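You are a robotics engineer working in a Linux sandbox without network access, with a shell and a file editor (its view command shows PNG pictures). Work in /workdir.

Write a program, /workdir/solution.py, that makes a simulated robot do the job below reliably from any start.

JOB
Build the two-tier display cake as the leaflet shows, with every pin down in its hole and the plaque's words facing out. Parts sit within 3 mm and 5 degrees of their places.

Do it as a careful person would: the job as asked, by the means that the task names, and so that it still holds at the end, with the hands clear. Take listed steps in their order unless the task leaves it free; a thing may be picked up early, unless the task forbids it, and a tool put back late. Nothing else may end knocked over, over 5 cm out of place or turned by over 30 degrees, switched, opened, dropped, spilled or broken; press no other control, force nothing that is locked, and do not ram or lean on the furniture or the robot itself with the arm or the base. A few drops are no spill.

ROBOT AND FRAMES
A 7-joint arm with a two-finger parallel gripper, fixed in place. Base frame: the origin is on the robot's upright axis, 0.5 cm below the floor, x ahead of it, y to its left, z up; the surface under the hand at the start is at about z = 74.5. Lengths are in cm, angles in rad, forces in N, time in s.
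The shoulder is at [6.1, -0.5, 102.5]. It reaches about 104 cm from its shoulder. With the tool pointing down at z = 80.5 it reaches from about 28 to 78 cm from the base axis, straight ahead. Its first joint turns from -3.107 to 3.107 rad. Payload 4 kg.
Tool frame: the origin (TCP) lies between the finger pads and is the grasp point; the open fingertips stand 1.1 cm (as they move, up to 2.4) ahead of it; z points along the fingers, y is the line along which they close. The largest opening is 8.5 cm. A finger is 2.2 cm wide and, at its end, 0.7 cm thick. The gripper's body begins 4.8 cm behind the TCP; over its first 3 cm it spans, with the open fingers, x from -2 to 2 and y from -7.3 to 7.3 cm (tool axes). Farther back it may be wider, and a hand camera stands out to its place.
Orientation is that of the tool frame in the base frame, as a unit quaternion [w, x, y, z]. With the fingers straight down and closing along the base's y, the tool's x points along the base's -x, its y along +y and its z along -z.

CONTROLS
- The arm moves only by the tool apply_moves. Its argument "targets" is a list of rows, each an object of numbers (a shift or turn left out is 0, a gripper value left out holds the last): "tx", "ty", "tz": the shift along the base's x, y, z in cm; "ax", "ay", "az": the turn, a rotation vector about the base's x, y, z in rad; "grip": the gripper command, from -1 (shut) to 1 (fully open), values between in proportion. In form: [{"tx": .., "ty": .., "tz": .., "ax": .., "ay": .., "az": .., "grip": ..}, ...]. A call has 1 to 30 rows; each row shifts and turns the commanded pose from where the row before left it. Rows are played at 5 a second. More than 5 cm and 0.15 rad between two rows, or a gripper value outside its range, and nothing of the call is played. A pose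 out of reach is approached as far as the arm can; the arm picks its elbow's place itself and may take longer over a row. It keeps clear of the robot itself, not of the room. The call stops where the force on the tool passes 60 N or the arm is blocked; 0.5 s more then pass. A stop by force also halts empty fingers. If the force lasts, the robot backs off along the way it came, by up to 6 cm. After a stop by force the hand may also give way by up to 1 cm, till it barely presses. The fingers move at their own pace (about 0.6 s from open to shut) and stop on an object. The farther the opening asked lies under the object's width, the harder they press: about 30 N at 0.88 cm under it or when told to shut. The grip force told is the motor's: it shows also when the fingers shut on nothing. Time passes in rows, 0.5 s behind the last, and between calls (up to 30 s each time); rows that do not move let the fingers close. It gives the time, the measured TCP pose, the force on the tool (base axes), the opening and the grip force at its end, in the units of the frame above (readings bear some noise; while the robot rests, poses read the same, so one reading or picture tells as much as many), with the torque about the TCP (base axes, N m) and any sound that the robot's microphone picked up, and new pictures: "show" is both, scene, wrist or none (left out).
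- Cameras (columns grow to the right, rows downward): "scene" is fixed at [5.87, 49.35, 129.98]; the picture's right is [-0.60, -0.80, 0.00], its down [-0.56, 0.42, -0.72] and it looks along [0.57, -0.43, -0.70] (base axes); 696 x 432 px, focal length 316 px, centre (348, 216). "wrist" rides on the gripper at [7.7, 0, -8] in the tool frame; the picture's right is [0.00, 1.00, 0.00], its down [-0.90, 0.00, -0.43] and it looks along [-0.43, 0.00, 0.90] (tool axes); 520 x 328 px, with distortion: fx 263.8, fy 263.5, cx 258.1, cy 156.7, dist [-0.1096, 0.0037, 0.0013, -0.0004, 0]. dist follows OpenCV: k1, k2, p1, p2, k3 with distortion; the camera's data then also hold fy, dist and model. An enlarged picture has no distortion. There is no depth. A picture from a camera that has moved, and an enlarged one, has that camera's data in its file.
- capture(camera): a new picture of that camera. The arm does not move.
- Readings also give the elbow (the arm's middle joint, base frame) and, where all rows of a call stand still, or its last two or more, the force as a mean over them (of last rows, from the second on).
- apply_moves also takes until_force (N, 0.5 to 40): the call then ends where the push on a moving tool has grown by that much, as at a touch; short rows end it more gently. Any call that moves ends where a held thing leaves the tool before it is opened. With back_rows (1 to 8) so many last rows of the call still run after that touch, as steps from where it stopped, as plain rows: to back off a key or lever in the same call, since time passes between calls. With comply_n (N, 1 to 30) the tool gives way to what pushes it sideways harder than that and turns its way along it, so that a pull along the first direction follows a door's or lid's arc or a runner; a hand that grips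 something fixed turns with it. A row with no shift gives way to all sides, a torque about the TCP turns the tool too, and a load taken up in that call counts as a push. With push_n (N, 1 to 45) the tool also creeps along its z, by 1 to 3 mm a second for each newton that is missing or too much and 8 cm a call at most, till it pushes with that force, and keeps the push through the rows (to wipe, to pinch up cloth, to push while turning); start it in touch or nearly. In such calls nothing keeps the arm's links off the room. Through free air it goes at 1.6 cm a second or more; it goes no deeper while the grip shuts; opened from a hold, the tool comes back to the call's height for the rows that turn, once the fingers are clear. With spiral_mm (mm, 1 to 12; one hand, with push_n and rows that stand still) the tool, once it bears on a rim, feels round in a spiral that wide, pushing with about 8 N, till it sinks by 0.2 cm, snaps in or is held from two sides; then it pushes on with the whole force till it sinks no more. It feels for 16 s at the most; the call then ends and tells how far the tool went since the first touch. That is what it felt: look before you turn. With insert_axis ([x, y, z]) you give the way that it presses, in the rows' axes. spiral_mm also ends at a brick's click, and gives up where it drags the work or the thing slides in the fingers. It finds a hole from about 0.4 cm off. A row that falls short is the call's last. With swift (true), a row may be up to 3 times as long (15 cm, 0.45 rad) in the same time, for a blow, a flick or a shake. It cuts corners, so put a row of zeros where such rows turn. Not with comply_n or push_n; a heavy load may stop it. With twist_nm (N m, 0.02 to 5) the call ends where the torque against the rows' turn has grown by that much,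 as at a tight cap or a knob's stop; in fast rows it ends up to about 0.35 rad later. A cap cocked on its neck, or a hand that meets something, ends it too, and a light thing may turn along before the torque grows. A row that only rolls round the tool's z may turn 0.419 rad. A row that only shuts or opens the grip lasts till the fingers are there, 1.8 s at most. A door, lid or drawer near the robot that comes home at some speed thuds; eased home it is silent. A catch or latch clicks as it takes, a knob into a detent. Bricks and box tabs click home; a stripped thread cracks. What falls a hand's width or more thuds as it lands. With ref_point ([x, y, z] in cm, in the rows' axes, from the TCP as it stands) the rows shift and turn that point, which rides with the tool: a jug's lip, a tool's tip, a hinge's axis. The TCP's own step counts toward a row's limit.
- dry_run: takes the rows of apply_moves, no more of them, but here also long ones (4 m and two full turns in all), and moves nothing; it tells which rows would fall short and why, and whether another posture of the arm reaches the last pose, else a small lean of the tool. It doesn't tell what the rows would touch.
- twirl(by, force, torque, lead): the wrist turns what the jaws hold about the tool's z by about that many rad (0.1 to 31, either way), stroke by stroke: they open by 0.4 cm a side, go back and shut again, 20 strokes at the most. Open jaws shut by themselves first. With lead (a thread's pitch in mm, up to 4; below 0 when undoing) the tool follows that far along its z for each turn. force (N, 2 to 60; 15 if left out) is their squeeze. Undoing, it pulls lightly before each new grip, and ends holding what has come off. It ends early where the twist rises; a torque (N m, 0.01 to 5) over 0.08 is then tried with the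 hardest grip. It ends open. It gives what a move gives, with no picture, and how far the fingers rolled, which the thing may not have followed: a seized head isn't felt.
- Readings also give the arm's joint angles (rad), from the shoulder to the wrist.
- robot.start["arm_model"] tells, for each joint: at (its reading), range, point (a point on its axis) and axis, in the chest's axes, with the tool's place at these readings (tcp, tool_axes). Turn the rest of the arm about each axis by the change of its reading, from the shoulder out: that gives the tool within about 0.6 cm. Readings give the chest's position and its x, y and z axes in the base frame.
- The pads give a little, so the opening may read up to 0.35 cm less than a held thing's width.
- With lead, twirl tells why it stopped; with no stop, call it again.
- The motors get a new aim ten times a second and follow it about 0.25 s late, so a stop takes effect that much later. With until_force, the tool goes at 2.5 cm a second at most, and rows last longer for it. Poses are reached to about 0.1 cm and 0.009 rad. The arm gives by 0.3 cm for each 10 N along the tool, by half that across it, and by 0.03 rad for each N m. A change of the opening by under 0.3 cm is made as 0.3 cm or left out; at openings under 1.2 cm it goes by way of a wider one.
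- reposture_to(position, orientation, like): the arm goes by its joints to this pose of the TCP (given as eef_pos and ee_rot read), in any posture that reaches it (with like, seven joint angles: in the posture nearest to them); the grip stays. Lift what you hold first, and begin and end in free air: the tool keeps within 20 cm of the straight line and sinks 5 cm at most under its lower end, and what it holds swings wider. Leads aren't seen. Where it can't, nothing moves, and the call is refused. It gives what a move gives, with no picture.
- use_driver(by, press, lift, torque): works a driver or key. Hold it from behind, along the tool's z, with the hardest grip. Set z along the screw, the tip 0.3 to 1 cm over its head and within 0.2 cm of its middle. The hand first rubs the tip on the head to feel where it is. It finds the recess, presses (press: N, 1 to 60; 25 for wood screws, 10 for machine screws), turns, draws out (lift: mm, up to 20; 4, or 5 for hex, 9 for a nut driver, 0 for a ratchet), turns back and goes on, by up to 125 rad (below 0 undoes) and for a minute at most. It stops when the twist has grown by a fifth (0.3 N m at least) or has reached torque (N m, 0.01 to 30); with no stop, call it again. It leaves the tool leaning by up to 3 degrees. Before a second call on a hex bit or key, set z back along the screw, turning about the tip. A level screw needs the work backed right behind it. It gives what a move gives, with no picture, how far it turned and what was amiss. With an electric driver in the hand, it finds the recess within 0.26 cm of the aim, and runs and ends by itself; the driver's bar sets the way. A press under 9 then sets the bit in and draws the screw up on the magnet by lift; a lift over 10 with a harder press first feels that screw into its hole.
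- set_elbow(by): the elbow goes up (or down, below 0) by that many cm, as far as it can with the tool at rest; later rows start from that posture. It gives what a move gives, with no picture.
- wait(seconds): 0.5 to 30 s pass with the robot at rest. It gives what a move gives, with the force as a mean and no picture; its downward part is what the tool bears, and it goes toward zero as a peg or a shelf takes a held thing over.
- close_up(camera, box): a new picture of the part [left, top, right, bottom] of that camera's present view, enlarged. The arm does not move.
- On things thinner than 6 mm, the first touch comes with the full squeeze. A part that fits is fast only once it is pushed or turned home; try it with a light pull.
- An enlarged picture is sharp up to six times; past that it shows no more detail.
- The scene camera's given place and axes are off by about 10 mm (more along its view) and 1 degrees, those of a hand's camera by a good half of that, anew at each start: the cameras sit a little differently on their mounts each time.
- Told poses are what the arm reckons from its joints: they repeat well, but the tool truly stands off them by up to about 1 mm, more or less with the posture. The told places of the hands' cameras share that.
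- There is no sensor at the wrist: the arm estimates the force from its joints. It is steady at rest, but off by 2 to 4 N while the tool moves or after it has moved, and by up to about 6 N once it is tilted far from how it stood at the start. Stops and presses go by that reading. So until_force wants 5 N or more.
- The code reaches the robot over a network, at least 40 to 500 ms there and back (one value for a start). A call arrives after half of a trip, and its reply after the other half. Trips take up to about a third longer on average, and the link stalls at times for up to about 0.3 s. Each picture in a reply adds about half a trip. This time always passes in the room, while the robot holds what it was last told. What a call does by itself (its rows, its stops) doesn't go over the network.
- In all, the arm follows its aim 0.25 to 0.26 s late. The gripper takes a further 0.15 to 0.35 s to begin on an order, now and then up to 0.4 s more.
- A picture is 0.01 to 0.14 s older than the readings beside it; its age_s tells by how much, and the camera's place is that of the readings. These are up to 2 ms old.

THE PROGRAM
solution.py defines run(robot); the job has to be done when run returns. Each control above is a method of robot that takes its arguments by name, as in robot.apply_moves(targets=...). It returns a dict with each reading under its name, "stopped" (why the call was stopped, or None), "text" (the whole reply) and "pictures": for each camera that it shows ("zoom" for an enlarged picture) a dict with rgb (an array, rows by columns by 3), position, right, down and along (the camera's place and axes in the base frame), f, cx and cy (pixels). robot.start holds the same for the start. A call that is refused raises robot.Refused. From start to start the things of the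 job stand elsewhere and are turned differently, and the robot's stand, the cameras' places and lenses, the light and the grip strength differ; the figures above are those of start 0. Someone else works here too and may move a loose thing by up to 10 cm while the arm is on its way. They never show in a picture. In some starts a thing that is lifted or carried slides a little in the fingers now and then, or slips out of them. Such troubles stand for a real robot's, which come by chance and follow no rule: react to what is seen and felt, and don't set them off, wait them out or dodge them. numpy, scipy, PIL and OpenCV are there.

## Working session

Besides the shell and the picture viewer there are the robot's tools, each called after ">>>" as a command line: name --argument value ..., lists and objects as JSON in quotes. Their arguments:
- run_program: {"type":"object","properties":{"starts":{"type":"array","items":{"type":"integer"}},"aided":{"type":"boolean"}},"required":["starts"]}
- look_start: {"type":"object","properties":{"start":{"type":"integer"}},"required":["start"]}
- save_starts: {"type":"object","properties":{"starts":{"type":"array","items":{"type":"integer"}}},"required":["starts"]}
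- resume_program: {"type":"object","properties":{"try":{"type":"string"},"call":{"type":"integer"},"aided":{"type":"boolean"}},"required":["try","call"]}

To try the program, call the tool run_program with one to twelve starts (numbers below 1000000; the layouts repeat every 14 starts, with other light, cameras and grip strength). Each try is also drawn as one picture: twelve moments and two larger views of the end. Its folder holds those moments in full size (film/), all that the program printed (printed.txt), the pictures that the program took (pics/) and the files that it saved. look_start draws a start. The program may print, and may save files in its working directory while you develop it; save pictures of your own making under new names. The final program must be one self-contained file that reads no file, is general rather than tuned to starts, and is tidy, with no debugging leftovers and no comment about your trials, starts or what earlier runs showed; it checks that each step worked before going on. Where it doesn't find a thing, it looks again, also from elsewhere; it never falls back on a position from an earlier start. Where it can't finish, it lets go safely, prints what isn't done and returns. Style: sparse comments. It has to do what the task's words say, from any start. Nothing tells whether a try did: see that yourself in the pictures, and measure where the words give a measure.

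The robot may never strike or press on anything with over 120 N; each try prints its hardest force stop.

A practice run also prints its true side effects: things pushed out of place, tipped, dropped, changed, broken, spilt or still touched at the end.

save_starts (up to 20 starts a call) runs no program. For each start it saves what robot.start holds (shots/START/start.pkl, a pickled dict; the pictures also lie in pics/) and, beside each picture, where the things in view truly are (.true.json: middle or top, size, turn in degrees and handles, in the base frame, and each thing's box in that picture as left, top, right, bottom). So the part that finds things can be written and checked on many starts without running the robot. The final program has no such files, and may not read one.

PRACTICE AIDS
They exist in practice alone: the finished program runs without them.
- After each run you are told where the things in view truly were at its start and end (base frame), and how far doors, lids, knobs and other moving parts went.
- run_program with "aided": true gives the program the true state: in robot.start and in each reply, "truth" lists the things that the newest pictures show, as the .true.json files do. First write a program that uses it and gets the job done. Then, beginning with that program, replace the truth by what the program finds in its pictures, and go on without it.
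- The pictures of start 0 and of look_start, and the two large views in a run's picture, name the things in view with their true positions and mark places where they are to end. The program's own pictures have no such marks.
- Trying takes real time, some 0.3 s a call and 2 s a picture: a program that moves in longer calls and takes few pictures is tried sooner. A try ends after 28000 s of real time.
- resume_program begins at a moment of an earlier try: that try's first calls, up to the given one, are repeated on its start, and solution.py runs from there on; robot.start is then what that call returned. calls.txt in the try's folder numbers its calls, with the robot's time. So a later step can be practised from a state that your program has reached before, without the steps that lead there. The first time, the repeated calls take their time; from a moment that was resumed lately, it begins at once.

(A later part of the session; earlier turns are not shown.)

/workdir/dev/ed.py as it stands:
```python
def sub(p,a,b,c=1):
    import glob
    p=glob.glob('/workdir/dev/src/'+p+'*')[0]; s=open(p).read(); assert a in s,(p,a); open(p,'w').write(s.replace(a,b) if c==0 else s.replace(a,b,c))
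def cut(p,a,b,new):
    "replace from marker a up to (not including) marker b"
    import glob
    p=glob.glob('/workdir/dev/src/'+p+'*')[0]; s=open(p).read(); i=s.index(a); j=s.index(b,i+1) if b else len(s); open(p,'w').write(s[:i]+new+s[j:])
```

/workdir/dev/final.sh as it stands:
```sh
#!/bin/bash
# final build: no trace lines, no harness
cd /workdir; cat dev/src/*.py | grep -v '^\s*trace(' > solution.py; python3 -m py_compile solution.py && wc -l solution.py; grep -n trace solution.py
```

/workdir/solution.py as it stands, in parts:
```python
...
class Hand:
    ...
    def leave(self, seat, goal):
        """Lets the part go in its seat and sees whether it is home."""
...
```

```bash
cd /workdir && cat dev/src/90_job.py
```

```text
# ---------------------------------------------------------------- handling

SQUEEZE = 0.9
SLACK_GRIP, FIRM_GRIP = 8.0, 18.5  # N
HOVER = 7.0
ON_THE_RIM = PIN_LENGTH + 0.12
PROBES = [[(0, 0)], [(0, 0), (0.27, 0), (-0.27, 0)], [(0.14, 0.24), (0.14, -0.24), (-0.14, -0.24), (-0.14, 0.24)],
          [(0, 0), (0.52, 0), (-0.52, 0)]]


def way_up(tool):
    """Upward, along the faces of the pads."""
    return unit(UP - tool.y * tool.y[2])


def centred(kind, in_tool, grasp):
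    """A part's pose in the tool frame once the pads have pushed it into line."""
    due = grasp.tool.inverse()
    turn = rot(swing(in_tool.z, in_tool.z * [1, 0, 1])) if kind in (PILLAR, CANDLE) else np.eye(3)
    return kind.about(np.where(LEFT > 0, kind.centre(due), kind.centre(in_tool)), turn @ in_tool.R)


class Hand:
    """Takes, carries and sets down one part at a time."""

    def __init__(self, surveyor):
        self.surveyor, self.mover, self.scene = surveyor, surveyor.mover, surveyor.scene
        self.arm, self.camera, self.kin = surveyor.arm, surveyor.camera, surveyor.kin
        self.part = self.grasp = self.as_taken = None
        self.pin_seen = False

    def held_pose(self):
        return self.arm.pose @ self.grasp.tool.inverse()

    def hold(self, part, grasp):
        self.part, self.grasp = part, grasp
        self.arm.load = grasp.tool.inverse().carry(part.kind.points) if part else NOTHING

    def go_above(self, tool, way, relief):
        stops = self.kin.drawn_in(tool.shifted(outer([4.0, 6.0, 8.0, 11.0], way)))
        roomy = relief.roomy(stops, self.arm.opening, self.arm.load)
        self.mover.travel(stops[roomy.argmax() if roomy.any() else 2], relief)

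    def rise(self, heights, way):
        self.arm.play(self.kin.drawn_in(self.arm.pose.shifted(outer(heights, way)), 0.4))

    def squeeze(self, kind, width):
        """Closes the fingers on a part; on the small cake, which a full grip can crush, no harder than needed."""
        for under in (0.3, 0.42, 0.54, 0.66) if kind is SMALL_CAKE else ():
            self.arm.set_opening(width - under)
            trace("squeeze", under, self.arm.opening, self.arm.grip_force)
            if self.arm.grip_force > FIRM_GRIP:
                return
            self.arm.set_opening(width + 0.4)
        self.arm.set_opening(width - SQUEEZE)

    def grip(self, part, plan):
        arm, kind, tool = self.arm, part.kind, plan.tool
        arm.set_opening(plan.grasp.width + plan.room)
        overhung = kind is SMALL_CAKE and not part.upright
        way = unit(way_up(tool) - overhung * tool.z)
        self.go_above(tool, way, self.scene.relief())
        above = arm.pose
        try:
            if not arm.slide(tool.shifted(2.5 * way), until_force=12):
                raise Setback(f"something is in the way to the {kind.name}")
            view = self.camera.close(part.centre, kind.reach + 0.7)
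            seen = refit(kind, part.pose, [view], [0.1, 0.1, 0.03, 0.005, 0.005, 0.005], sunk=part.upright)
            if seen is None or norm(kind.centre(seen) - part.centre) > 0.55:
                self.scene.lost_at[kind] = part.centre
                raise Setback(f"the {kind.name} has been moved")
            shift = kind.centre(seen) - part.centre
            trace("last look", shift @ tool.R)
            flat = kind in (PLAQUE, CANDLE) and not part.upright  # the fingertips have to brush the ground
            part.pose, tool = part.pose.shifted(shift), tool.shifted(shift - 0.15 * flat * UP)
            arm.play(tool.shifted(outer(np.linspace(2.3, 0, 8), way)), until_force=8)
            if not arm.stopped and norm(arm.pose.p - tool.p) > 0.25:
                arm.slide(tool, 0.3, until_force=8)
            if norm(arm.pose.p - tool.p) > 0.5:
                raise Setback(f"the fingers did not get down to the {kind.name}")
            if arm.stopped and not flat:
                arm.slide(arm.pose.shifted(0.2 * UP))
            narrowest = kind.width(kind.middle) if kind.round else plan.grasp.width
            self.squeeze(kind, narrowest)
            trace("gripped", arm.opening, plan.grasp.width, arm.grip_force, (arm.pose.p - tool.p) @ tool.R)
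            if not narrowest - 0.5 < arm.opening < plan.grasp.width + 0.45:
                arm.set_opening(max(arm.opening, plan.grasp.width) + plan.room)
                raise Setback(f"the fingers missed the {kind.name}")
        except TROUBLE:
            arm.slide(above)
            self.kin.failures.append(tool)
            raise
        self.scene.loose.remove(part)
        self.scene.lost_at.pop(kind, None)
        in_tool = centred(kind, arm.pose.inverse() @ part.pose, plan.grasp)
        self.hold(part, Grasp(in_tool.inverse(), min(plan.grasp.width, arm.opening + 0.25)))
        self.as_taken, self.pin_seen = self.grasp, False

    def lift(self):
        axis = self.held_pose().z
        self.rise([0.3, 0.7, 1.2, 1.8, 2.8, 4.0], axis if 0.9 < axis[2] < 0.997 else UP)

    def has_part(self):
        """Whether the part is still held; fingers that have gone slack are shut again first."""
        arm = self.arm
        for _ in range(3):
            if self.part and (arm.slipped or arm.grip_force < SLACK_GRIP):
                arm.set_opening(arm.asked)
        if self.part and (arm.opening < self.grasp.width - 0.55 or arm.grip_force < 1.5):
            self.scene.lost_at[self.part.kind] = arm.pose.p
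            arm.set_opening(self.grasp.width + RELEASE_ROOM)
            self.hold(None, None)
        return self.part is not None

    def check_grasp(self):
        """Sees how the part lies in the fingers now."""
        arm, kind = self.arm, self.part.kind
        if not self.has_part():
            raise Setback(f"the {kind.name} slipped out of the fingers")
        view = self.camera.close(kind.centre(self.held_pose()), kind.reach + 0.5)
        pose = arm.pose @ self.as_taken.tool.inverse()
        seen = refit_held(kind, pose, view)
        trace("in hand", Part(kind, seen or pose), seen and (kind.centre(seen) - kind.centre(pose)) @ arm.pose.R, seen and np.degrees(rotvec(seen.R @ pose.R.T) @ arm.pose.R))
        if seen:
            self.hold(self.part, Grasp(seen.inverse() @ arm.pose, self.grasp.width))
        self.pin_seen |= not kind.round or pin_evidence(kind, self.held_pose()[None], view)[0] > 0.05

    def planner(self):
        return Planner(self.kin, self.scene, self.part, spare=0.4)

    def feel_down(self, pose, start):
        """Lowers the held part to a pose, gently from a height on; gives the height at which it touched."""
        arm, tool, end = self.arm, pose @ self.grasp.tool, -1.0
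        above = tool.shifted(max(arm.pose.p[2] - tool.p[2] - 4.5, start + 0.2) * UP)
        if arm.play([*line(arm.pose, above, 2), *line(above, tool.shifted((start + 0.1) * UP), 2)], until_force=12):
            arm.play(tool.shifted(outer(np.arange(start, end, -0.12), UP)), until_force=6)
        trace("felt", arm.pose.p - tool.p, bool(arm.stopped), "F")
        height = arm.pose.p[2] - tool.p[2]
        if not arm.stopped and height > end + 0.35:
            arm.slide(arm.pose.shifted((height - end) * UP))
            return height + 0.1
        return height if arm.stopped else np.inf

    def press(self, pose):
        """Pushes the held part gently down toward a pose as long as it gives way; gives the height that is left."""
        arm, tool = self.arm, pose @ self.grasp.tool
        for _ in range(6):
            height = arm.pose.p[2]
            arm.slide(Pose(at_height(tool.p, height - (0.5 if self.part.kind is CANDLE else 0.65)), tool.R), 0.2)
            trace("press", arm.pose.p - tool.p, "F")
            if height - arm.pose.p[2] < 0.1:
                break
        return arm.pose.p[2] - tool.p[2]

    def let_go(self):
        arm = self.arm
        arm.set_opening(max(arm.opening, self.grasp.width) + RELEASE_ROOM)
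        self.hold(None, None)
        self.rise([0.4, 1.0, 1.8, 2.8, 4.2, 6.0], way_up(arm.pose))

    def put_down(self, first_choice):
        kind, planner = self.part.kind, self.planner()
        for rest in planner.places_to_put_down(self.grasp, first_choice):
            tool = rest @ self.grasp.tool
            self.go_above(tool, way_up(tool), planner.relief)
            touch = self.feel_down(rest, 0.7 if rest.z[2] < 0.9 else PIN_LENGTH + 0.5)
            if touch < (1.6 if kind is SMALL_CAKE else 0.72):
                self.scene.loose.insert(0, Part(kind, rest))
                return self.let_go()
            self.lift()
            self.check_grasp()
        raise Setback(f"there is no place to put the {kind.name} down")

    def see_cake(self, relief):
        """Checks the cake's place from above a seat; the small cake hides it there, so that is moved to each side."""
        above, views = self.arm.pose, [self.camera.wide()]
        if self.part.kind is SMALL_CAKE:
            for side in (-1, 1):
                with suppress(Setback):
                    self.mover.travel(self.kin.drawn_in(above.shifted(side * 11 * above.y + 3 * UP)), relief)
                    views.append(self.camera.wide())
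            self.mover.travel(above, relief)
        return self.scene.track_cake(views)

    def hover(self, seat, turn):
        """Brings the part over its seat and looks at both; gives the pose that the part is to take."""
        scene, kind = self.scene, self.part.kind
        for looked_around in (False, True):
            planner = self.planner()
            cost, turned = planner.seating((scene.pose_of(seat) @ Pose(R=rot_z(turn)))[None], self.grasp[None])
            if cost.min() == np.inf:
                raise Setback(f"the {kind.name} cannot be seated as it is held")
            on_cake = scene.cake.inverse() @ turned[0, 0]
            above = (turned[0, 0] @ self.grasp.tool).shifted((HOVER - min(seat.place[2], 0)) * UP)
            self.mover.travel(self.kin.drawn_in(above), planner.relief)
            if self.see_cake(planner.relief) or looked_around:
                self.check_grasp()
                return scene.cake @ on_cake
            if kind is SMALL_CAKE:  # it would swing in the fingers while the hand looks around
                raise Setback("the large cake has been moved")
            self.surveyor.find_cake_again()

    def find_hidden_pins(self, seat):
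        """The turn in which the small cake's pins, set a little aside, meet the pillars' rims; and at what height."""
        found = []
        for turn in rad([0, 60]):
            found.append((self.feel_down(self.hover(seat, turn) @ Pose(R=rot_z(rad(13.5))), PIN_LENGTH + 0.6), turn))
            self.lift()
            if found[-1][0] == np.inf:
                raise Setback("the small cake finds no pillars under it")
            if found[-1][0] > 0.8:
                break
        return max(found)

    def insert(self, seat):
        """Feels for the seat's hole with the pin, at first where it is seen and then around that place."""
        arm, kind = self.arm, self.part.kind
        rim, turn = self.find_hidden_pins(seat) if kind is SMALL_CAKE else (ON_THE_RIM, 0.0)
        for offsets in PROBES:
            seen = self.hover(seat, turn)
            if not self.pin_seen:
                raise Setback(f"the pin of the {kind.name} does not point down")
            across = unit(at_height(arm.pose.y, 0))
            for goal in seen.shifted(offsets @ np.array([np.cross(UP, across), across])):
                depth = rim - self.feel_down(goal, rim + 0.4)
                if depth > (-0.3 if kind is CANDLE else 0.2):
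                    depth = rim - self.press(goal)
                if depth > (0.25 if kind is CANDLE else 0.58):  # a candle that sticks would lift the small cake
                    return self.leave(seat, goal)
                if depth < -0.5:
                    break
                arm.slide(arm.pose.shifted((0.55 + max(depth, 0)) * UP), 0.4)
            self.lift()
        seat.doubtful = kind in (PILLAR, CANDLE)
        raise Setback(f"the {kind.name} does not go into its seat")

    def leave(self, seat, goal):
        """Lets the part go in its seat and sees whether it is home."""
        kind = self.part.kind
        self.let_go()
        view = self.camera.close(kind.centre(goal), kind.reach + 0.7)
        pose = refit(kind, goal, [view], [0.05, 0.05, 0.2, 0.01, 0.01, 0.01], sunk=True)
        seat.filled = pose is not None and self.scene.is_home(seat, pose)
        trace("seated", seat.filled, Part(kind, goal), pose and pose.p - goal.p)
        if not seat.filled:
            seat.doubtful = True
            self.scene.loose.insert(0, Part(kind, goal))


# ---------------------------------------------------------------- the job

class Builder:
    """Works through the leaflet."""

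    def __init__(self, surveyor):
        self.surveyor, self.scene, self.hand = surveyor, surveyor.scene, Hand(surveyor)

    def plan(self, part, seats):
        plan = Planner(self.surveyor.kin, self.scene, part).plan(seats)
        if plan.cost > 8:
            tight = Planner(self.surveyor.kin, self.scene, part, spare=0.6).plan(seats)
            plan = tight if tight.cost + 3 < plan.cost else plan
        trace("plan", plan)
        return plan

    def advance(self, seats):
        """Takes one part a step closer to one of some empty seats of its kind."""
        scene, hand, kind = self.scene, self.hand, seats[0].kind
        part = next((part for part in scene.loose if part.kind is kind), None)
        if part is None:
            raise Setback(f"no loose {kind.name} is in sight")
        self.surveyor.measure(part)
        scene.loose.remove(part)
        seat = scene.seat_under(kind, part.pose)
        if seat and scene.is_home(seat, part.pose):
            seat.filled = True
            return
        scene.loose.append(part)
        seats = [seat] if seat else [seat for seat in seats if not seat.doubtful] or seats
        plan = self.plan(part, seats)
        if plan.cost == np.inf:
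            seat, (part, plan) = None, self.way_out(part, seats)
        hand.grip(part, plan)
        if seat:
            goal = Pose(scene.pose_of(seat).p, rot(swing(part.pose.z, UP)) @ part.pose.R)
            hand.press(goal)
            return hand.leave(seat, goal)
        hand.lift()
        hand.check_grasp()
        if plan.seat:
            return hand.insert(plan.seat)
        hand.put_down(plan.rest)

    def way_out(self, part, seats):
        """A neighbour of a part and a plan to move it away, or else the part itself and a very tight grasp."""
        for other in sorted(self.scene.loose, key=lambda other: flat_distance(other.centre, part.centre)):
            if other is not part and flat_distance(other.centre, part.centre) < 7 + other.kind.reach:
                self.surveyor.measure(other)
                if (plan := self.plan(other, seats if other.kind is part.kind else [])).cost < np.inf:
                    return other, plan
        if (plan := Planner(self.surveyor.kin, self.scene, part, spare=0.3).plan(seats)).cost < np.inf:
            return part, plan
        raise Setback(f"the {part.kind.name} cannot be gripped where it lies")

    def recover(self):
        if self.hand.has_part():
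            self.hand.put_down(self.hand.part.pose)
        self.surveyor.survey()

    def fill(self, kind):
        seats, setback = [seat for seat in self.scene.seats if seat.kind is kind], None
        for _ in range(9 + 8 * len(seats)):
            empty = [seat for seat in seats if not seat.filled]
            if not empty:
                return
            try:
                if setback:
                    self.recover()
                setback = self.advance(empty)
            except TROUBLE as error:
                setback = error
                trace("SETBACK", error)
        raise Setback(setback or f"the {kind.name} could not be seated")

    def undone(self):
        return [seat for seat in self.scene.seats if not seat.filled]

    def build(self):
        for _ in range(3):
            for kind in dict.fromkeys(seat.kind for seat in self.undone()):
                self.fill(kind)
            self.surveyor.inspect()
            if not self.undone():
                return

    def withdraw(self):
        """Sets down whatever is still held and takes the hand away from the cake."""
        hand, scene, arm, kin = self.hand, self.scene, self.hand.arm, self.hand.kin
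        with suppress(*TROUBLE):
            if hand.has_part():
                hand.put_down(hand.part.pose)
        for spot in scene.open_spots(None, kin.shoulder):
            with suppress(Setback):
                above = Pose(spot + 24 * UP, rot_z(bearing(spot - kin.shoulder)) @ TOOL_DOWN)
                hand.mover.travel(kin.drawn_in(above), scene.relief())
                break
        with suppress(Setback):
            if hand.has_part():
                arm.slide(Pose(at_height(arm.pose.p, scene.table), arm.pose.R), 0.4, until_force=6)
                hand.let_go()


def run(robot):
    arm = Arm(robot)
    surveyor = Surveyor(Mover(arm, Camera(robot, arm), Kinematics(robot.start)))
    try:
        surveyor.set_up(View(robot.start["pictures"]["scene"], Mount()))
    except TROUBLE as error:
        return print(f"Nothing is done: {error}.")
    trace("scene", surveyor)
    builder = Builder(surveyor)
    try:
        builder.build()
    except TROUBLE as error:
        print(f"Stopped: {error}.")
    finally:
        builder.withdraw()
    missing = ", ".join(seat.kind.name for seat in builder.undone())
    print(f"Not in place: {missing}." if missing else "The cake is built.")
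```

```bash
cd /workdir && cat dev/src/76_scene.py && cat dev/src/74_measure.py
```

```text
# ---------------------------------------------------------------- what is known of the table

@dataclass(eq=False)
class Part:
    """A loose part; until it is measured, its pose is rough and its turn unknown."""
    kind: Kind
    pose: Pose
    measured: bool = False

    @property
    def centre(self):
        return self.kind.centre(self.pose)

    @property
    def upright(self):
        return self.pose.z[2] > 0.9


@dataclass(eq=False)
class Seat:
    """A part's place, in the large cake's frame; a doubtful one may hold a part that is not home."""
    kind: Kind
    place: np.ndarray
    filled: bool = False
    doubtful: bool = False


def leaflet_steps():
    places = {PLAQUE: [SLOT], STRAWBERRY: FRUIT_HOLES[0::3], GREEN_BALL: FRUIT_HOLES[1::3],
              ORANGE_BALL: FRUIT_HOLES[2::3], PILLAR: PILLAR_HOLES, SMALL_CAKE: [UPPER_TIER],
              CANDLE: UPPER_TIER + CANDLE_HOLES}
    return [Seat(kind, place) for kind in places for place in places[kind]]


class Scene:
    """The large cake with its seats, the loose parts, and what else stands on the table."""

    def __init__(self, cake):
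        self.cake, self.leaflet, self.table = cake, None, cake.p[2] - CAKE_HEIGHT
        self.chart = Chart(cake.p, 72)
        self.seats, self.loose, self.false_finds = leaflet_steps(), [], []
        self.plaque_stand, self.lost_at = None, {}
        self.racks = self.furniture = np.zeros(self.chart.points.shape[:2], np.float32)
        self.bare, self.known_top = self.racks > 0, [cake.p]

    def pose_of(self, seat):
        return self.cake @ Pose(seat.place)

    def ground(self, point):
        from_cake, rack = flat_distance(point, self.cake.p), self.chart.read(self.racks, point)
        return self.table + (CAKE_HEIGHT if from_cake < 9 else BOARD_HEIGHT if from_cake < 12 else rack)

    def seat_under(self, kind, pose):
        """The seat whose hole holds the pin of a part at this pose, or None."""
        for seat in self.seats:
            off = self.pose_of(seat).inverse() @ pose
            if seat.kind is kind and norm(off.p[:2]) < 0.4 and abs(off.p[2]) < 0.85 and off.z[2] > 0.95 \
                    and (kind is not PLAQUE or off.x[0] > 0.99):
                return seat
        return None

    def is_home(self, seat, pose):
        off = seat.kind.centre(pose) - seat.kind.centre(self.pose_of(seat))
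        return norm(off[:2]) < 0.28 and -0.45 < off[2] < 0.24 and angle_between(pose.z, UP) < rad(4.5)

    def landmarks(self):
        """The seats on the uppermost top."""
        upper = any(seat.filled for seat in self.seats if seat.kind is SMALL_CAKE)
        return [seat for seat in self.seats if (seat.kind is CANDLE) == upper and seat.kind.symmetry > 3]

    def track_cake(self, views):
        """Refines the cake's pose by its holes and the parts in them; false if they are not where expected."""
        self.cake = Pose(at_height(self.cake.p, self.table + CAKE_HEIGHT), self.cake.R)
        marks, expected = [], 0
        for view in views:
            seats = [seat for seat in self.landmarks() if view.sees(self.pose_of(seat).p[None])[0]]
            expected += len(seats)
            marks += seen_holes(view, np.array([self.pose_of(seat).p for seat in seats if not seat.filled]), 0.9)
            for seat in filter(lambda seat: seat.filled, seats):
                due, foot = self.pose_of(seat), Pose(min(seat.kind.middle, 1.25) * UP)
                if pose := refit(seat.kind, due, [view], [0.3, 0.3, 0.03, 0.02, 0.02, 0.01], sunk=True):
                    marks.append((view, (due @ foot).p, view.project((pose @ foot).p)))
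        if len(marks) < 2:
            return False
        move, misses = fit_marks(marks, self.cake.p, np.array([1, 1, 0.08, 1e-5, 1e-5, 0.015]))
        trace("track", len(marks), expected, (move @ self.cake).p - self.cake.p, np.sort(misses)[-4:])
        if (misses < 0.2).sum() < max(2, 0.45 * expected):
            return False
        self.cake = move @ self.cake
        return True

    def match_cake(self, views, top):
        """Takes the pose near a rough middle in which most of the cake's holes and fruit show."""
        turns = self.cake.R @ rot_z(rad(np.arange(-58, 59, 2)))
        guesses, score = Pose.gather([Pose(square(top, 1.8, 0.2)[:, None], turns)]), 0
        for view in views:
            holes = view.holes(top)
            for seat in self.seats:
                places = (guesses @ Pose(seat.place)).p
                if seat.filled and seat.kind.round:
                    rim = places[:, None] + seat.kind.middle * UP + 1.1 * heading(circle(8))
                    score += view.sample(view.layer(seat.kind.body.colour), view.project(rim)).mean(1)
                elif not seat.filled and seat in self.landmarks() and len(holes):
                    score += ramp(flat_distance(places[:, None], view.on_level(holes, places[0, 2])).min(1), 0.8, 0)
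        self.cake = guesses[np.argmax(score)]

    def take_stock(self, views):
        """Lists the furniture and the missing parts anew from a survey."""
        self.leaflet = find_leaflet(views, self.table, self.cake.p) or self.leaflet
        finder = Finder(views, self.chart, self.cake.p, self.leaflet)
        searches = {PLAQUE: (finder.standing_plaques, lambda: finder.lying_plaques(self.lost_at.get(PLAQUE))),
                    STRAWBERRY: (lambda: finder.fruit("red"),),
                    GREEN_BALL: (lambda: finder.fruit("green"),),
                    ORANGE_BALL: (lambda: finder.fruit("bright orange"), lambda: finder.fruit("orange")),
                    PILLAR: (finder.standing_pillars, finder.lying_pillars),
                    SMALL_CAKE: (finder.small_cakes, finder.tipped_small_cakes),
                    CANDLE: (finder.standing_candles, finder.lying_candles)}
        self.loose = sorted((part for kind in searches for part in self.choose(kind, searches[kind])),
                            key=lambda part: (not part.upright, norm(part.centre[:2])))
        self.known_top += [part.centre for part in self.loose if part.kind is not PILLAR]
        self.bare, self.racks = finder.bare > 0.6, RACK_HEIGHT * finder.racks
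        self.furniture = np.maximum(self.racks, 9.0 * (self.chart.ring_mean(finder.on_table, 0, 8) < 0.01))
        if self.leaflet is not None:
            self.known_top += list(self.leaflet.carry(outer([-0.5, 0.5], LEAFLET_WIDTH * LEFT)))
            behind, aside, _ = self.leaflet.inverse().carry(self.chart.points).transpose(2, 0, 1)
            slope = np.minimum(behind * np.tan(LEAFLET_SLOPE), LEAFLET_HEIGHT)
            self.furniture = np.maximum(self.furniture, slope * (abs(aside) < LEAFLET_WIDTH / 2 + 0.6) * (behind < 22))

    def choose(self, kind, searches):
        """The likeliest finds of a kind, as many as there are empty seats for it."""
        def trust(find):
            score, part = find
            misses = sum(other.kind is kind and other.upright == part.upright
                         and flat_distance(other.centre, part.centre) < 2.5 for other in self.false_finds)
            near_loss = ramp(flat_distance(part.centre, self.lost_at[kind]), 30, 12) if kind in self.lost_at else 0
            return score - 0.7 * misses + 0.3 * near_loss - 0.5 * ramp(flat_distance(part.centre, self.cake.p), 52, 70)

        seats = [seat for seat in self.seats if seat.kind is kind]
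        taken = [kind.centre(self.pose_of(seat)) for seat in seats if seat.filled]
        finds = [(score - 0.7 * rank, Part(kind, kind.about(middle.p, middle.R)))
                 for rank, search in enumerate(searches) if len(taken) < len(seats) for score, middle in search()]
        finds += [(9.0, Part(kind, self.pose_of(seat))) for seat in seats if seat.doubtful and not seat.filled]
        for _, part in sorted(finds, key=trust, reverse=True):
            if len(taken) < len(seats) and all(flat_distance(part.centre, other) > 1.6 for other in taken):
                taken.append(part.centre)
                yield part

    def refute(self, part):
        """Notes that a part is not where it was taken to be."""
        self.false_finds.append(Part(part.kind, part.pose))
        for seat in self.seats:
            seat.doubtful &= norm(self.pose_of(seat).p - part.pose.p) > 1

    def heights(self, without=None):
        chart, heights = self.chart, (self.table + self.furniture).astype(np.float32)

        def stamp(points):
            corners = cv2.convexHull(np.rint(16 * (points - chart.corner)[:, 1::-1] / chart.step).astype(np.int32))
            covered = cv2.fillConvexPoly(np.zeros(heights.shape, np.uint8), corners, 1, shift=4) > 0
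            heights[covered] = np.maximum(heights[covered], points[:, 2].max())

        for radius, z in ((12.0, BOARD_HEIGHT), (9.5, 1.5), (9.0, CAKE_HEIGHT)):
            stamp(at_height(self.cake.p + radius * heading(circle(60)), self.table + z))
        stamp(self.cake.carry(SLOT + box_points([-0.8, 0.8, -3, 3, -1, 0])))
        for part in self.loose + [Part(seat.kind, self.pose_of(seat), True) for seat in self.seats if seat.filled]:
            if part is without:
                continue
            if part.measured or part.upright and part.kind in (PILLAR, CANDLE, SMALL_CAKE):
                for piece in part.kind.pieces:
                    stamp(part.pose.carry(piece.points))
            else:
                top = part.centre + (7.0 if part.kind is SMALL_CAKE else 1.6) * UP
                stamp(top + part.kind.reach * heading(circle(24)))
        return heights

    def relief(self, without=None, spare=1.0):
        return Relief(self.chart, self.heights(without), spare)

    def open_spots(self, without, shoulder):
        """The roomiest places on the table that the arm reaches well."""
        chart, heights = self.chart, self.heights(without) - self.table

        def distance_in(area):
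            return chart.step * cv2.distanceTransform(area.astype(np.uint8), cv2.DIST_L2, 5)

        hull = cv2.convexHull(((np.array(self.known_top) - chart.corner)[:, 1::-1] / chart.step).astype(np.int32))
        top = cv2.fillConvexPoly(np.zeros(heights.shape, np.uint8), hull, 1)
        beyond = distance_in(top == 0)
        free = distance_in((heights < 0.2) & (chart.ring_mean(self.bare.astype(np.float32), 0, 1.5) > 0.3))
        score = (np.minimum(free, 10) + 0.4 * np.minimum(distance_in(heights < 4), 20) - 0.25 * beyond
                 - 0.5 * np.maximum(abs(flat_distance(chart.points, shoulder) - 56) - 11, 0))
        safe = (free > 3.6) & (beyond < 14) & ((free > 8) | (distance_in(top) > 1))
        return [at_height(point, self.table) for _, point in chart.peaks(score * safe, 0, 8, 8)]


# ---------------------------------------------------------------- measuring parts

# Across and along a held part, with a handicap for each.
SLIDES = [(0, 0, 0), (0, 0.38, 0.05), (0, -0.38, 0.05), (0, 0.76, 0.12), (0, -0.76, 0.12),
          (0.4, 0, 0.2), (-0.4, 0, 0.2)]


def refit(kind, pose, views, play, axes=np.eye(3), sunk=False, fewest_holes=3):
    """A part's pose as the views show it, if that is close to a given pose; else None."""
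    if kind is SMALL_CAKE and pose.z[2] < 0.8:
        trace("tipped", tipped_cake_score(pose[None], views))
        return pose if tipped_cake_score(pose[None], views)[0] > 0.45 else None
    if kind is SMALL_CAKE:
        marks = [mark for view in views for mark in seen_holes(view, pose.carry(CANDLE_HOLES), 1.2)]
        if len(marks) < fewest_holes:
            return None
        move, misses = fit_marks(marks, pose.p + kind.grips[0].height * pose.z, np.array(play), axes)
        return move @ pose if np.median(misses) < 0.15 else None
    pose, shares = fit_outline(kind, pose, views, play, axes, sunk)
    return pose if shares[1:].mean() > 0.45 else None


def refit_held(kind, pose, view):
    """As refit, for a part between the pads: it may have slid, most likely along its length."""
    along = unit(pose.z - view.tool.y * (pose.z @ view.tool.y))
    axes = np.column_stack([np.cross(view.tool.y, along), view.tool.y, along])
    if kind is SMALL_CAKE:
        return refit(kind, pose, [view], [0.3, 0.04, 0.3, 0.007, 0.012, 0.007], axes, fewest_holes=2)
    play = [0.05, 0.04, 0.3, 0.04, 0.012, 0.01] if kind.round else [0.012, 0.04, 0.3, 0.02, 0.003, 0.005]
    fits = []
    for aside, onward, handicap in SLIDES:
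        seen, shares = fit_outline(kind, pose.shifted(axes @ [aside, 0, onward]), [view], play, axes, reach=0.2)
        if shares[1:].mean() > 0.4:
            fits.append((shares.mean() - handicap, seen))
    return max(fits, key=lambda fit: fit[0])[1] if fits else None


def pin_shows(kind, pose, views, times):
    evidence = np.array([pin_evidence(kind, pose[None], view)[0] for view in views])
    return (evidence > 0.15).sum() >= times + (evidence < -0.08).sum()


def blob_centre(view, colour, near):
    """The pixel at the middle of the fruit-sized patch of a colour that is nearest to a point, or None."""
    scale = view.scale(near)
    step = scale / 8
    small = cv2.resize(view.rgb, None, fx=1 / step, fy=1 / step, interpolation=cv2.INTER_AREA)
    match = cv2.resize(view.layer(colour), None, fx=1 / step, fy=1 / step, interpolation=cv2.INTER_AREA)
    middles = (view.project(near) + 0.5) / step - 0.5 + np.stack(every(*[np.arange(-18, 19)] * 2), -1)
    inside, outside = (middles[:, None] + 8 * radius * heading(circle(24))[:, :2] for radius in (1.12, 1.55))
    a, b = view.sample(small, inside), view.sample(small, outside)
    edge = np.tanh(6 * norm(a - b, axis=-1) / (norm(a + b, axis=-1) + 0.3))
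    filled = view.sample(match, inside)
    score = (filled * edge).mean(1) * filled.mean(1) ** 2
    best = np.argmax(score - 0.008 * norm(middles - middles.mean(0), axis=1))
    return (middles[best] + 0.5) * step - 0.5 if score[best] > 0.25 else None


def best_fit(kind, guesses, views, tries=3):
    """Fits the most promising of many guessed poses; None if none of them fits."""
    def merit(poses):
        return edge_score(kind, poses, views) + sum(pin_evidence(kind, poses, view) / 3 for view in views if kind.round)

    score, fits = merit(guesses), []
    for _ in range(tries):
        guess = guesses[score.argmax()]
        score[(dot(guesses.z, guess.z) > 0.99) & (norm(guesses.p - guess.p, axis=1) < 1.0)] = -9
        pose, shares = fit_outline(kind, guess, views, sunk=guess.z[2] > 0.99)
        fits.append((shares.mean() + merit(pose[None])[0], shares, pose))
    _, shares, pose = max(fits, key=lambda fit: fit[0])
    return pose if shares[1:].mean() > 0.5 else None


def measure_fruit(kind, near, views):
    pixels = [blob_centre(view, kind.body.colour, near) for view in views]
    seen = [(view.origin, view.ray(pixel)) for view, pixel in zip(views, pixels) if pixel is not None]
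    if len(seen) < 2:
        return None
    pose = kind.about(meeting_points(*np.swapaxes(seen, 0, 1))[0], np.eye(3))
    height = np.linspace(-1, 1, 5000)
    turns = rot(swing(UP, at_height(heading(2.39996 * np.arange(5000)) * np.sqrt(1 - height ** 2)[:, None], height)))
    for tries in (1, 3):
        pose = pose and best_fit(kind, kind.about(kind.centre(pose), turns), views, tries)
    if pose is None or pin_shows(kind, pose, views, 1 if pose.z[2] > 0.43 or kind is STRAWBERRY else 2):
        return pose
    if len(seen) > 3 and not pin_shows(kind, pose, views, 1):  # a pin that shows from no side is in a hole
        return refit(kind, kind.about(kind.centre(pose), np.eye(3)), views, [1, 1, 1, 0.01, 0.01, 0.01], sunk=True)
    return None


def socket_score(pose, shifts, view, margin):
    """For many shifts of a pillar: how clearly a view shows the dark hole in its top."""
    rings = (pose.carry(at_height((0.47 + side * margin) * heading(circle(12)), 4.85)) for side in (-1, 1))
    hole, rim = (view.sample(view.layer("light"), view.project(ring + shifts[:, None])) for ring in rings)
    return np.tanh(5 * (rim - hole) / (rim + hole + 0.1)).mean(1)


def measure_upright(kind, near, views):
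    pose = kind.about(near, np.eye(3))
    for half, step, rises in ((1.4, 0.2, np.arange(-2, 6)), (0.28, 0.07, np.arange(-4, 5))):
        shifts = np.vstack([square(rise * step * UP, half, step) for rise in rises])
        score = np.mean([outline_score(kind, pose, shifts, view, 0.8 * step)
                         + (kind is PILLAR) * socket_score(pose, shifts, view, 0.8 * step) / 2 for view in views], 0)
        pose = pose.shifted(shifts[np.argmax(score - 0.1 * abs(kind.centre(pose)[2] + shifts[:, 2] - near[2]))])
    pose, shares = fit_outline(kind, pose, views, [0.2, 0.2, 0.2, 0.012, 0.012, 1], sunk=True, reach=0.18)
    trace("upright", shares)
    if shares[1:].min() < 0.5:
        pivots = outer([0.5, 2.5, 4.8], UP)
        guesses = Pose.gather([pose @ Pose(pivots[:, None], rot(square(0, 0.4, 0.04))) @ Pose(-pivots[:, None])])
        crooked, better = fit_outline(kind, guesses[edge_score(kind, guesses, views).argmax()], views, sunk=True)
        trace("crooked", better, Part(kind, crooked))
        if better[1:].mean() > shares[1:].mean() + 0.15:
            pose, shares = crooked, better
    return pose if shares[1:].mean() > 0.45 else None


def words_in_front(pose, view):
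    """Above 0 if a view shows the plaque's red face where its front is, or its plain one where its back is."""
    face = pose.carry(box_points([0, 0, -3, 3, 0.6, 2.5], 0.2))
    red, green, _ = view.sample(view.rgb, view.project(face)).T
    redness = np.percentile((red - green) / (red + green + 0.02), 70)
    facing = np.clip(2 * dot(unit(view.origin - pose.p), pose.x), -1, 1)
    return view.sees(face).mean() * facing * np.clip(redness - 0.16, -0.08, 0.12)


def measure_plaque(near, views):
    guesses = Pose.gather([PLAQUE.about(square(near, 2.0, 0.25)[:, None], rot_z(circle(60)))])
    pose = guesses[plaque_score(guesses, views).argmax()]
    for half, turn in ((0.6, 0.12), (0.3, 0.06), (0.15, 0.03)):
        turns = rot_z(np.linspace(-turn, turn, 9)) @ pose.R
        guesses = Pose.gather([PLAQUE.about(square(PLAQUE.centre(pose) + rise * UP, half, half / 6)[:, None], turns)
                               for rise in (0, -0.08, 0.08)])
        pose = guesses[plaque_score(guesses, views, 0.08).argmax()]
        guesses = pose.shifted(outer(np.arange(-3, 3, 0.04), pose.y))
        pose = guesses[plaque_score(guesses, views, 0.08).argmax()]
        if sum(words_in_front(pose, view) for view in views) < 0:
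            pose = pose @ Pose(R=rot_z(np.pi))
    return refit(PLAQUE, pose, views, [0.1, 0.1, 0.1, 0.003, 0.003, 0.02], sunk=True)


def measure_fallen(kind, pose, views):
    """Refines a rough pose of the plaque or the small cake by trying ever smaller changes."""
    steps = np.random.default_rng(0).normal(size=(2, 4000, 3))
    for size in (0.25, 0.18, 0.12, 0.08, 0.05):
        guesses = kind.about(kind.centre(pose) + size * steps[0], pose.R @ rot(size * steps[1] * [0.25, 0.6, 0.4]))
        scores = lying_score(kind, guesses, views, max(size, 0.08))
        pose = guesses[scores.argmax()]
    trace("fallen", scores.max())
    return refit(kind, pose, views, [0.1, 0.1, 0.1, 0.02, 0.02, 0.02]) if scores.max() > 0.4 else None


def measure(kind, near, grounds, views):
    """The pose of a part whose middle is near a point, or None; it lies on one of the grounds, if any are given."""
    if kind.round:
        return measure_fruit(kind, near, views)
    if kind is SMALL_CAKE:
        top = next(filter(None, (match_holes(view, near, CANDLE_HOLES, 0.08) for view in views)), None)
        pose = top and refit(kind, kind.about(top.p, top.R), views, [1, 1, 0.3, 0.02, 0.02, 1])
        if pose or len(views) < 4:
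            return pose
    if not grounds:
        return measure_plaque(near, views) if kind is PLAQUE else measure_upright(kind, near, views)
    reach = 4.0 if kind is SMALL_CAKE else 2.4
    guesses = lying_poses(kind, np.vstack([square(at_height(near, z), reach, reach / 8) for z in grounds]), views)
    return measure_fallen(kind, guesses[0], views) if kind in (PLAQUE, SMALL_CAKE) else best_fit(kind, guesses, views)
```

```bash
cd /workdir && cat dev/src/85_survey.py
```

```text
# ---------------------------------------------------------------- looking over the table

ROUGH_TABLE_HEIGHT = 74.5


class Surveyor:
    """Moves the camera about to set up the scene and to keep it current."""

    def __init__(self, mover):
        self.mover, self.arm, self.camera, self.kin = mover, mover.arm, mover.camera, mover.kin
        self.scene, self.sweep_turns = None, cycle(rad([8, -8, 0, 20, -20]))

    def sweep(self, azimuth, table, relief):
        views = []
        offsets = rad(np.linspace(-65, 65, 6))
        if self.kin.split(self.arm.pose)[0] > azimuth:
            offsets = offsets[::-1]
        for radius, lean, way in ((46, 0, 1), (50, 24, -1), (60, 42, 1)):
            for offset in offsets[::way]:
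                with suppress(Setback):
                    self.mover.travel(self.kin.join([azimuth + offset, radius, table + 30, 0, -rad(lean), 0]), relief)
                    views.append(self.camera.wide())
        return views

    def look_around(self, point, relief, distance, slope, turn=0.0):
        sides = bearing(point - self.kin.shoulder) + turn + circle(4)
        return [self.mover.look_at(point, relief, distance, wanted=UP + slope * heading(side)) for side in sides]

    def set_up(self, overview):
        """Finds the bare cake, calibrates the camera on it, and takes stock of the table."""
        chart, table = Chart(30 * AHEAD, 90, 0.5), ROUGH_TABLE_HEIGHT
        relief = Relief(chart, np.full(chart.points.shape[:2], table + 16))
        heights = table + np.array([-2.4, 0, 2.0])
        in_reach = (abs(norm(chart.points, axis=-1) - 68) < 32) & (abs(bearing(chart.points)) < 1.7)
        top = find_board([overview], chart, heights, in_reach)
        with suppress(Setback):
            self.mover.untwist(self.kin.join([self.kin.split(self.arm.pose)[0], 50, table + 30, 0, 0, 0]), relief)
        for turn in (0.0, 0.8, -0.8, 0.4):
            views = self.sweep(turn if top is None else bearing(top - self.kin.shoulder), table, relief)
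            top = find_board(views, chart, heights, in_reach)
            if top is not None:
                views += self.look_around(top, relief, 28, 0.55, turn)
                self.camera.learn_colours(views[-4:], top)
                if cake := calibrate(views, self.camera.mount, top):
                    self.scene = Scene(cake)
                    self.scene.take_stock(views)
                    self.find_slot()
                    return
        raise Setback("the large cake was not found")

    def find_slot(self):
        """Turns the cake's frame to the one of three possible sides that has the slot."""
        scene = self.scene
        cakes, relief = scene.cake @ Pose(R=rot_z(circle(3))), scene.relief()
        scores = [slot_score(self.mover.look_at(slot.p, relief, 26, 6, wanted=UP + 0.15 * slot.x), slot)
                  for slot in cakes @ Pose(SLOT)]
        trace("slot", np.array(scores))
        scene.cake = cakes[np.argmax(scores)]

    def find_cake_again(self, slope=0.5):
        scene = self.scene
        heights, before, chart = scene.heights(), scene.cake, Chart(scene.cake.p, 38)
        around = flat_distance(scene.chart.points, before.p)
        relief = Relief(scene.chart, np.maximum(heights, heights[around < 9].max() * (around < 20)))
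        for turn in (0.0, 0.8, 0.4):
            views = self.look_around(scene.cake.p, relief, 36, slope, turn)
            top = find_board(views, chart, [scene.table], flat_distance(chart.points, before.p) < 22, 0.55)
            scene.match_cake(views, before.p if top is None else top)
            if scene.track_cake(views):
                if not scene.seats[0].filled and flat_distance(scene.cake.p, before.p) > 1:
                    self.find_slot()
                return views
        raise Setback("the large cake was not found again")

    def survey(self):
        scene = self.scene
        self.find_cake_again()
        relief = Relief(scene.chart, np.maximum(scene.heights(), scene.table + 12))
        self.arm.set_opening(FULL_OPENING)
        azimuth = bearing(scene.cake.p - self.kin.shoulder) + next(self.sweep_turns)
        scene.take_stock(self.sweep(azimuth, scene.table, relief))
        trace("stock", self)

    def inspect(self):
        """Looks at the cake from all sides and marks as empty each seat that does not show its part's colour."""
        scene = self.scene
        views = self.find_cake_again(slope=0.9)
        for seat in scene.seats:
            body = seat.kind.body
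            if seat.filled and body.tinted:
                axis = scene.pose_of(seat).carry(outer(body.heights(4), UP))
                shown = [view.sample(view.layer(body.colour), view.project(axis)).mean() for view in views]
                seat.filled = max(shown) > 0.4
                trace("inspect", seat.kind.name, np.array([view.sample(view.layer(body.colour), view.project(axis)).mean() for view in views]))

    def measure(self, part):
        """Measures a loose part from close by, and the fruit next to it."""
        scene, relief, views = self.scene, self.scene.relief(), []
        beside = [other for other in scene.loose if other.kind.round and other is not part and not other.measured
                  and flat_distance(other.centre, part.centre) < 7]
        radius = max([part.kind.reach + 2] + [flat_distance(other.centre, part.centre) + 2 for other in beside])
        may_lie = part.kind is SMALL_CAKE or not part.upright
        grounds = {scene.ground(point) for point in square(part.centre, 2.4, 1.2) if may_lie}
        for count in range(1, 5):
            views.append(self.mover.look_at(part.centre, relief, 20, radius, unlike=views))
            if count >= (2 if part.upright and part.kind in (CANDLE, SMALL_CAKE) else 3):
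                if pose := measure(part.kind, part.centre, grounds, views):
                    break
        else:
            scene.refute(part)
            raise Setback(f"the {part.kind.name} is not where it was seen")
        part.pose, part.measured = pose, True
        if part.kind in (PLAQUE, CANDLE) and not part.upright:
            lowest = pose.carry(part.kind.points)[:, 2].min()
            part.pose = pose.shifted(np.clip(min((z - lowest for z in grounds or [lowest]), key=abs), -0.2, 0.2) * UP)
        if part.kind is PLAQUE and part.upright and flat_distance(pose.p, scene.cake.p) > 13:
            scene.plaque_stand = pose
        trace("measured", part, count)
        for other in beside:
            pose = measure_fruit(other.kind, other.centre, views[:3])
            if pose and norm(other.kind.centre(pose) - other.centre) < 1.2:
                other.pose, other.measured = pose, True
                trace("  beside", other)
```

```bash
cd /workdir/dev && python3 - <<'E'
from ed import *
sub('90_',"""                    return self.leave(seat, goal)
                if depth < -0.5:""","""                    return self.leave(seat, seen)
                if depth < -0.5:""")
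E
cd /workdir && dev/final.sh; python3 dev/lint.py; grep -n "open(\|import \|print(\|pickle\|np.save\|imwrite" solution.py
```

```text
2336 solution.py
unused def run
unused def __matmul__
2:from contextlib import suppress
3:from dataclasses import dataclass
4:from functools import cached_property, lru_cache
5:from itertools import combinations, cycle, islice, product
7:import cv2
8:import numpy as np
9:from scipy.optimize import least_squares
10:from scipy.spatial.transform import Rotation
2327:        return print(f"Nothing is done: {error}.")
2332:        print(f"Stopped: {error}.")
2336:    print(f"Not in place: {missing}." if missing else "The cake is built.")
```

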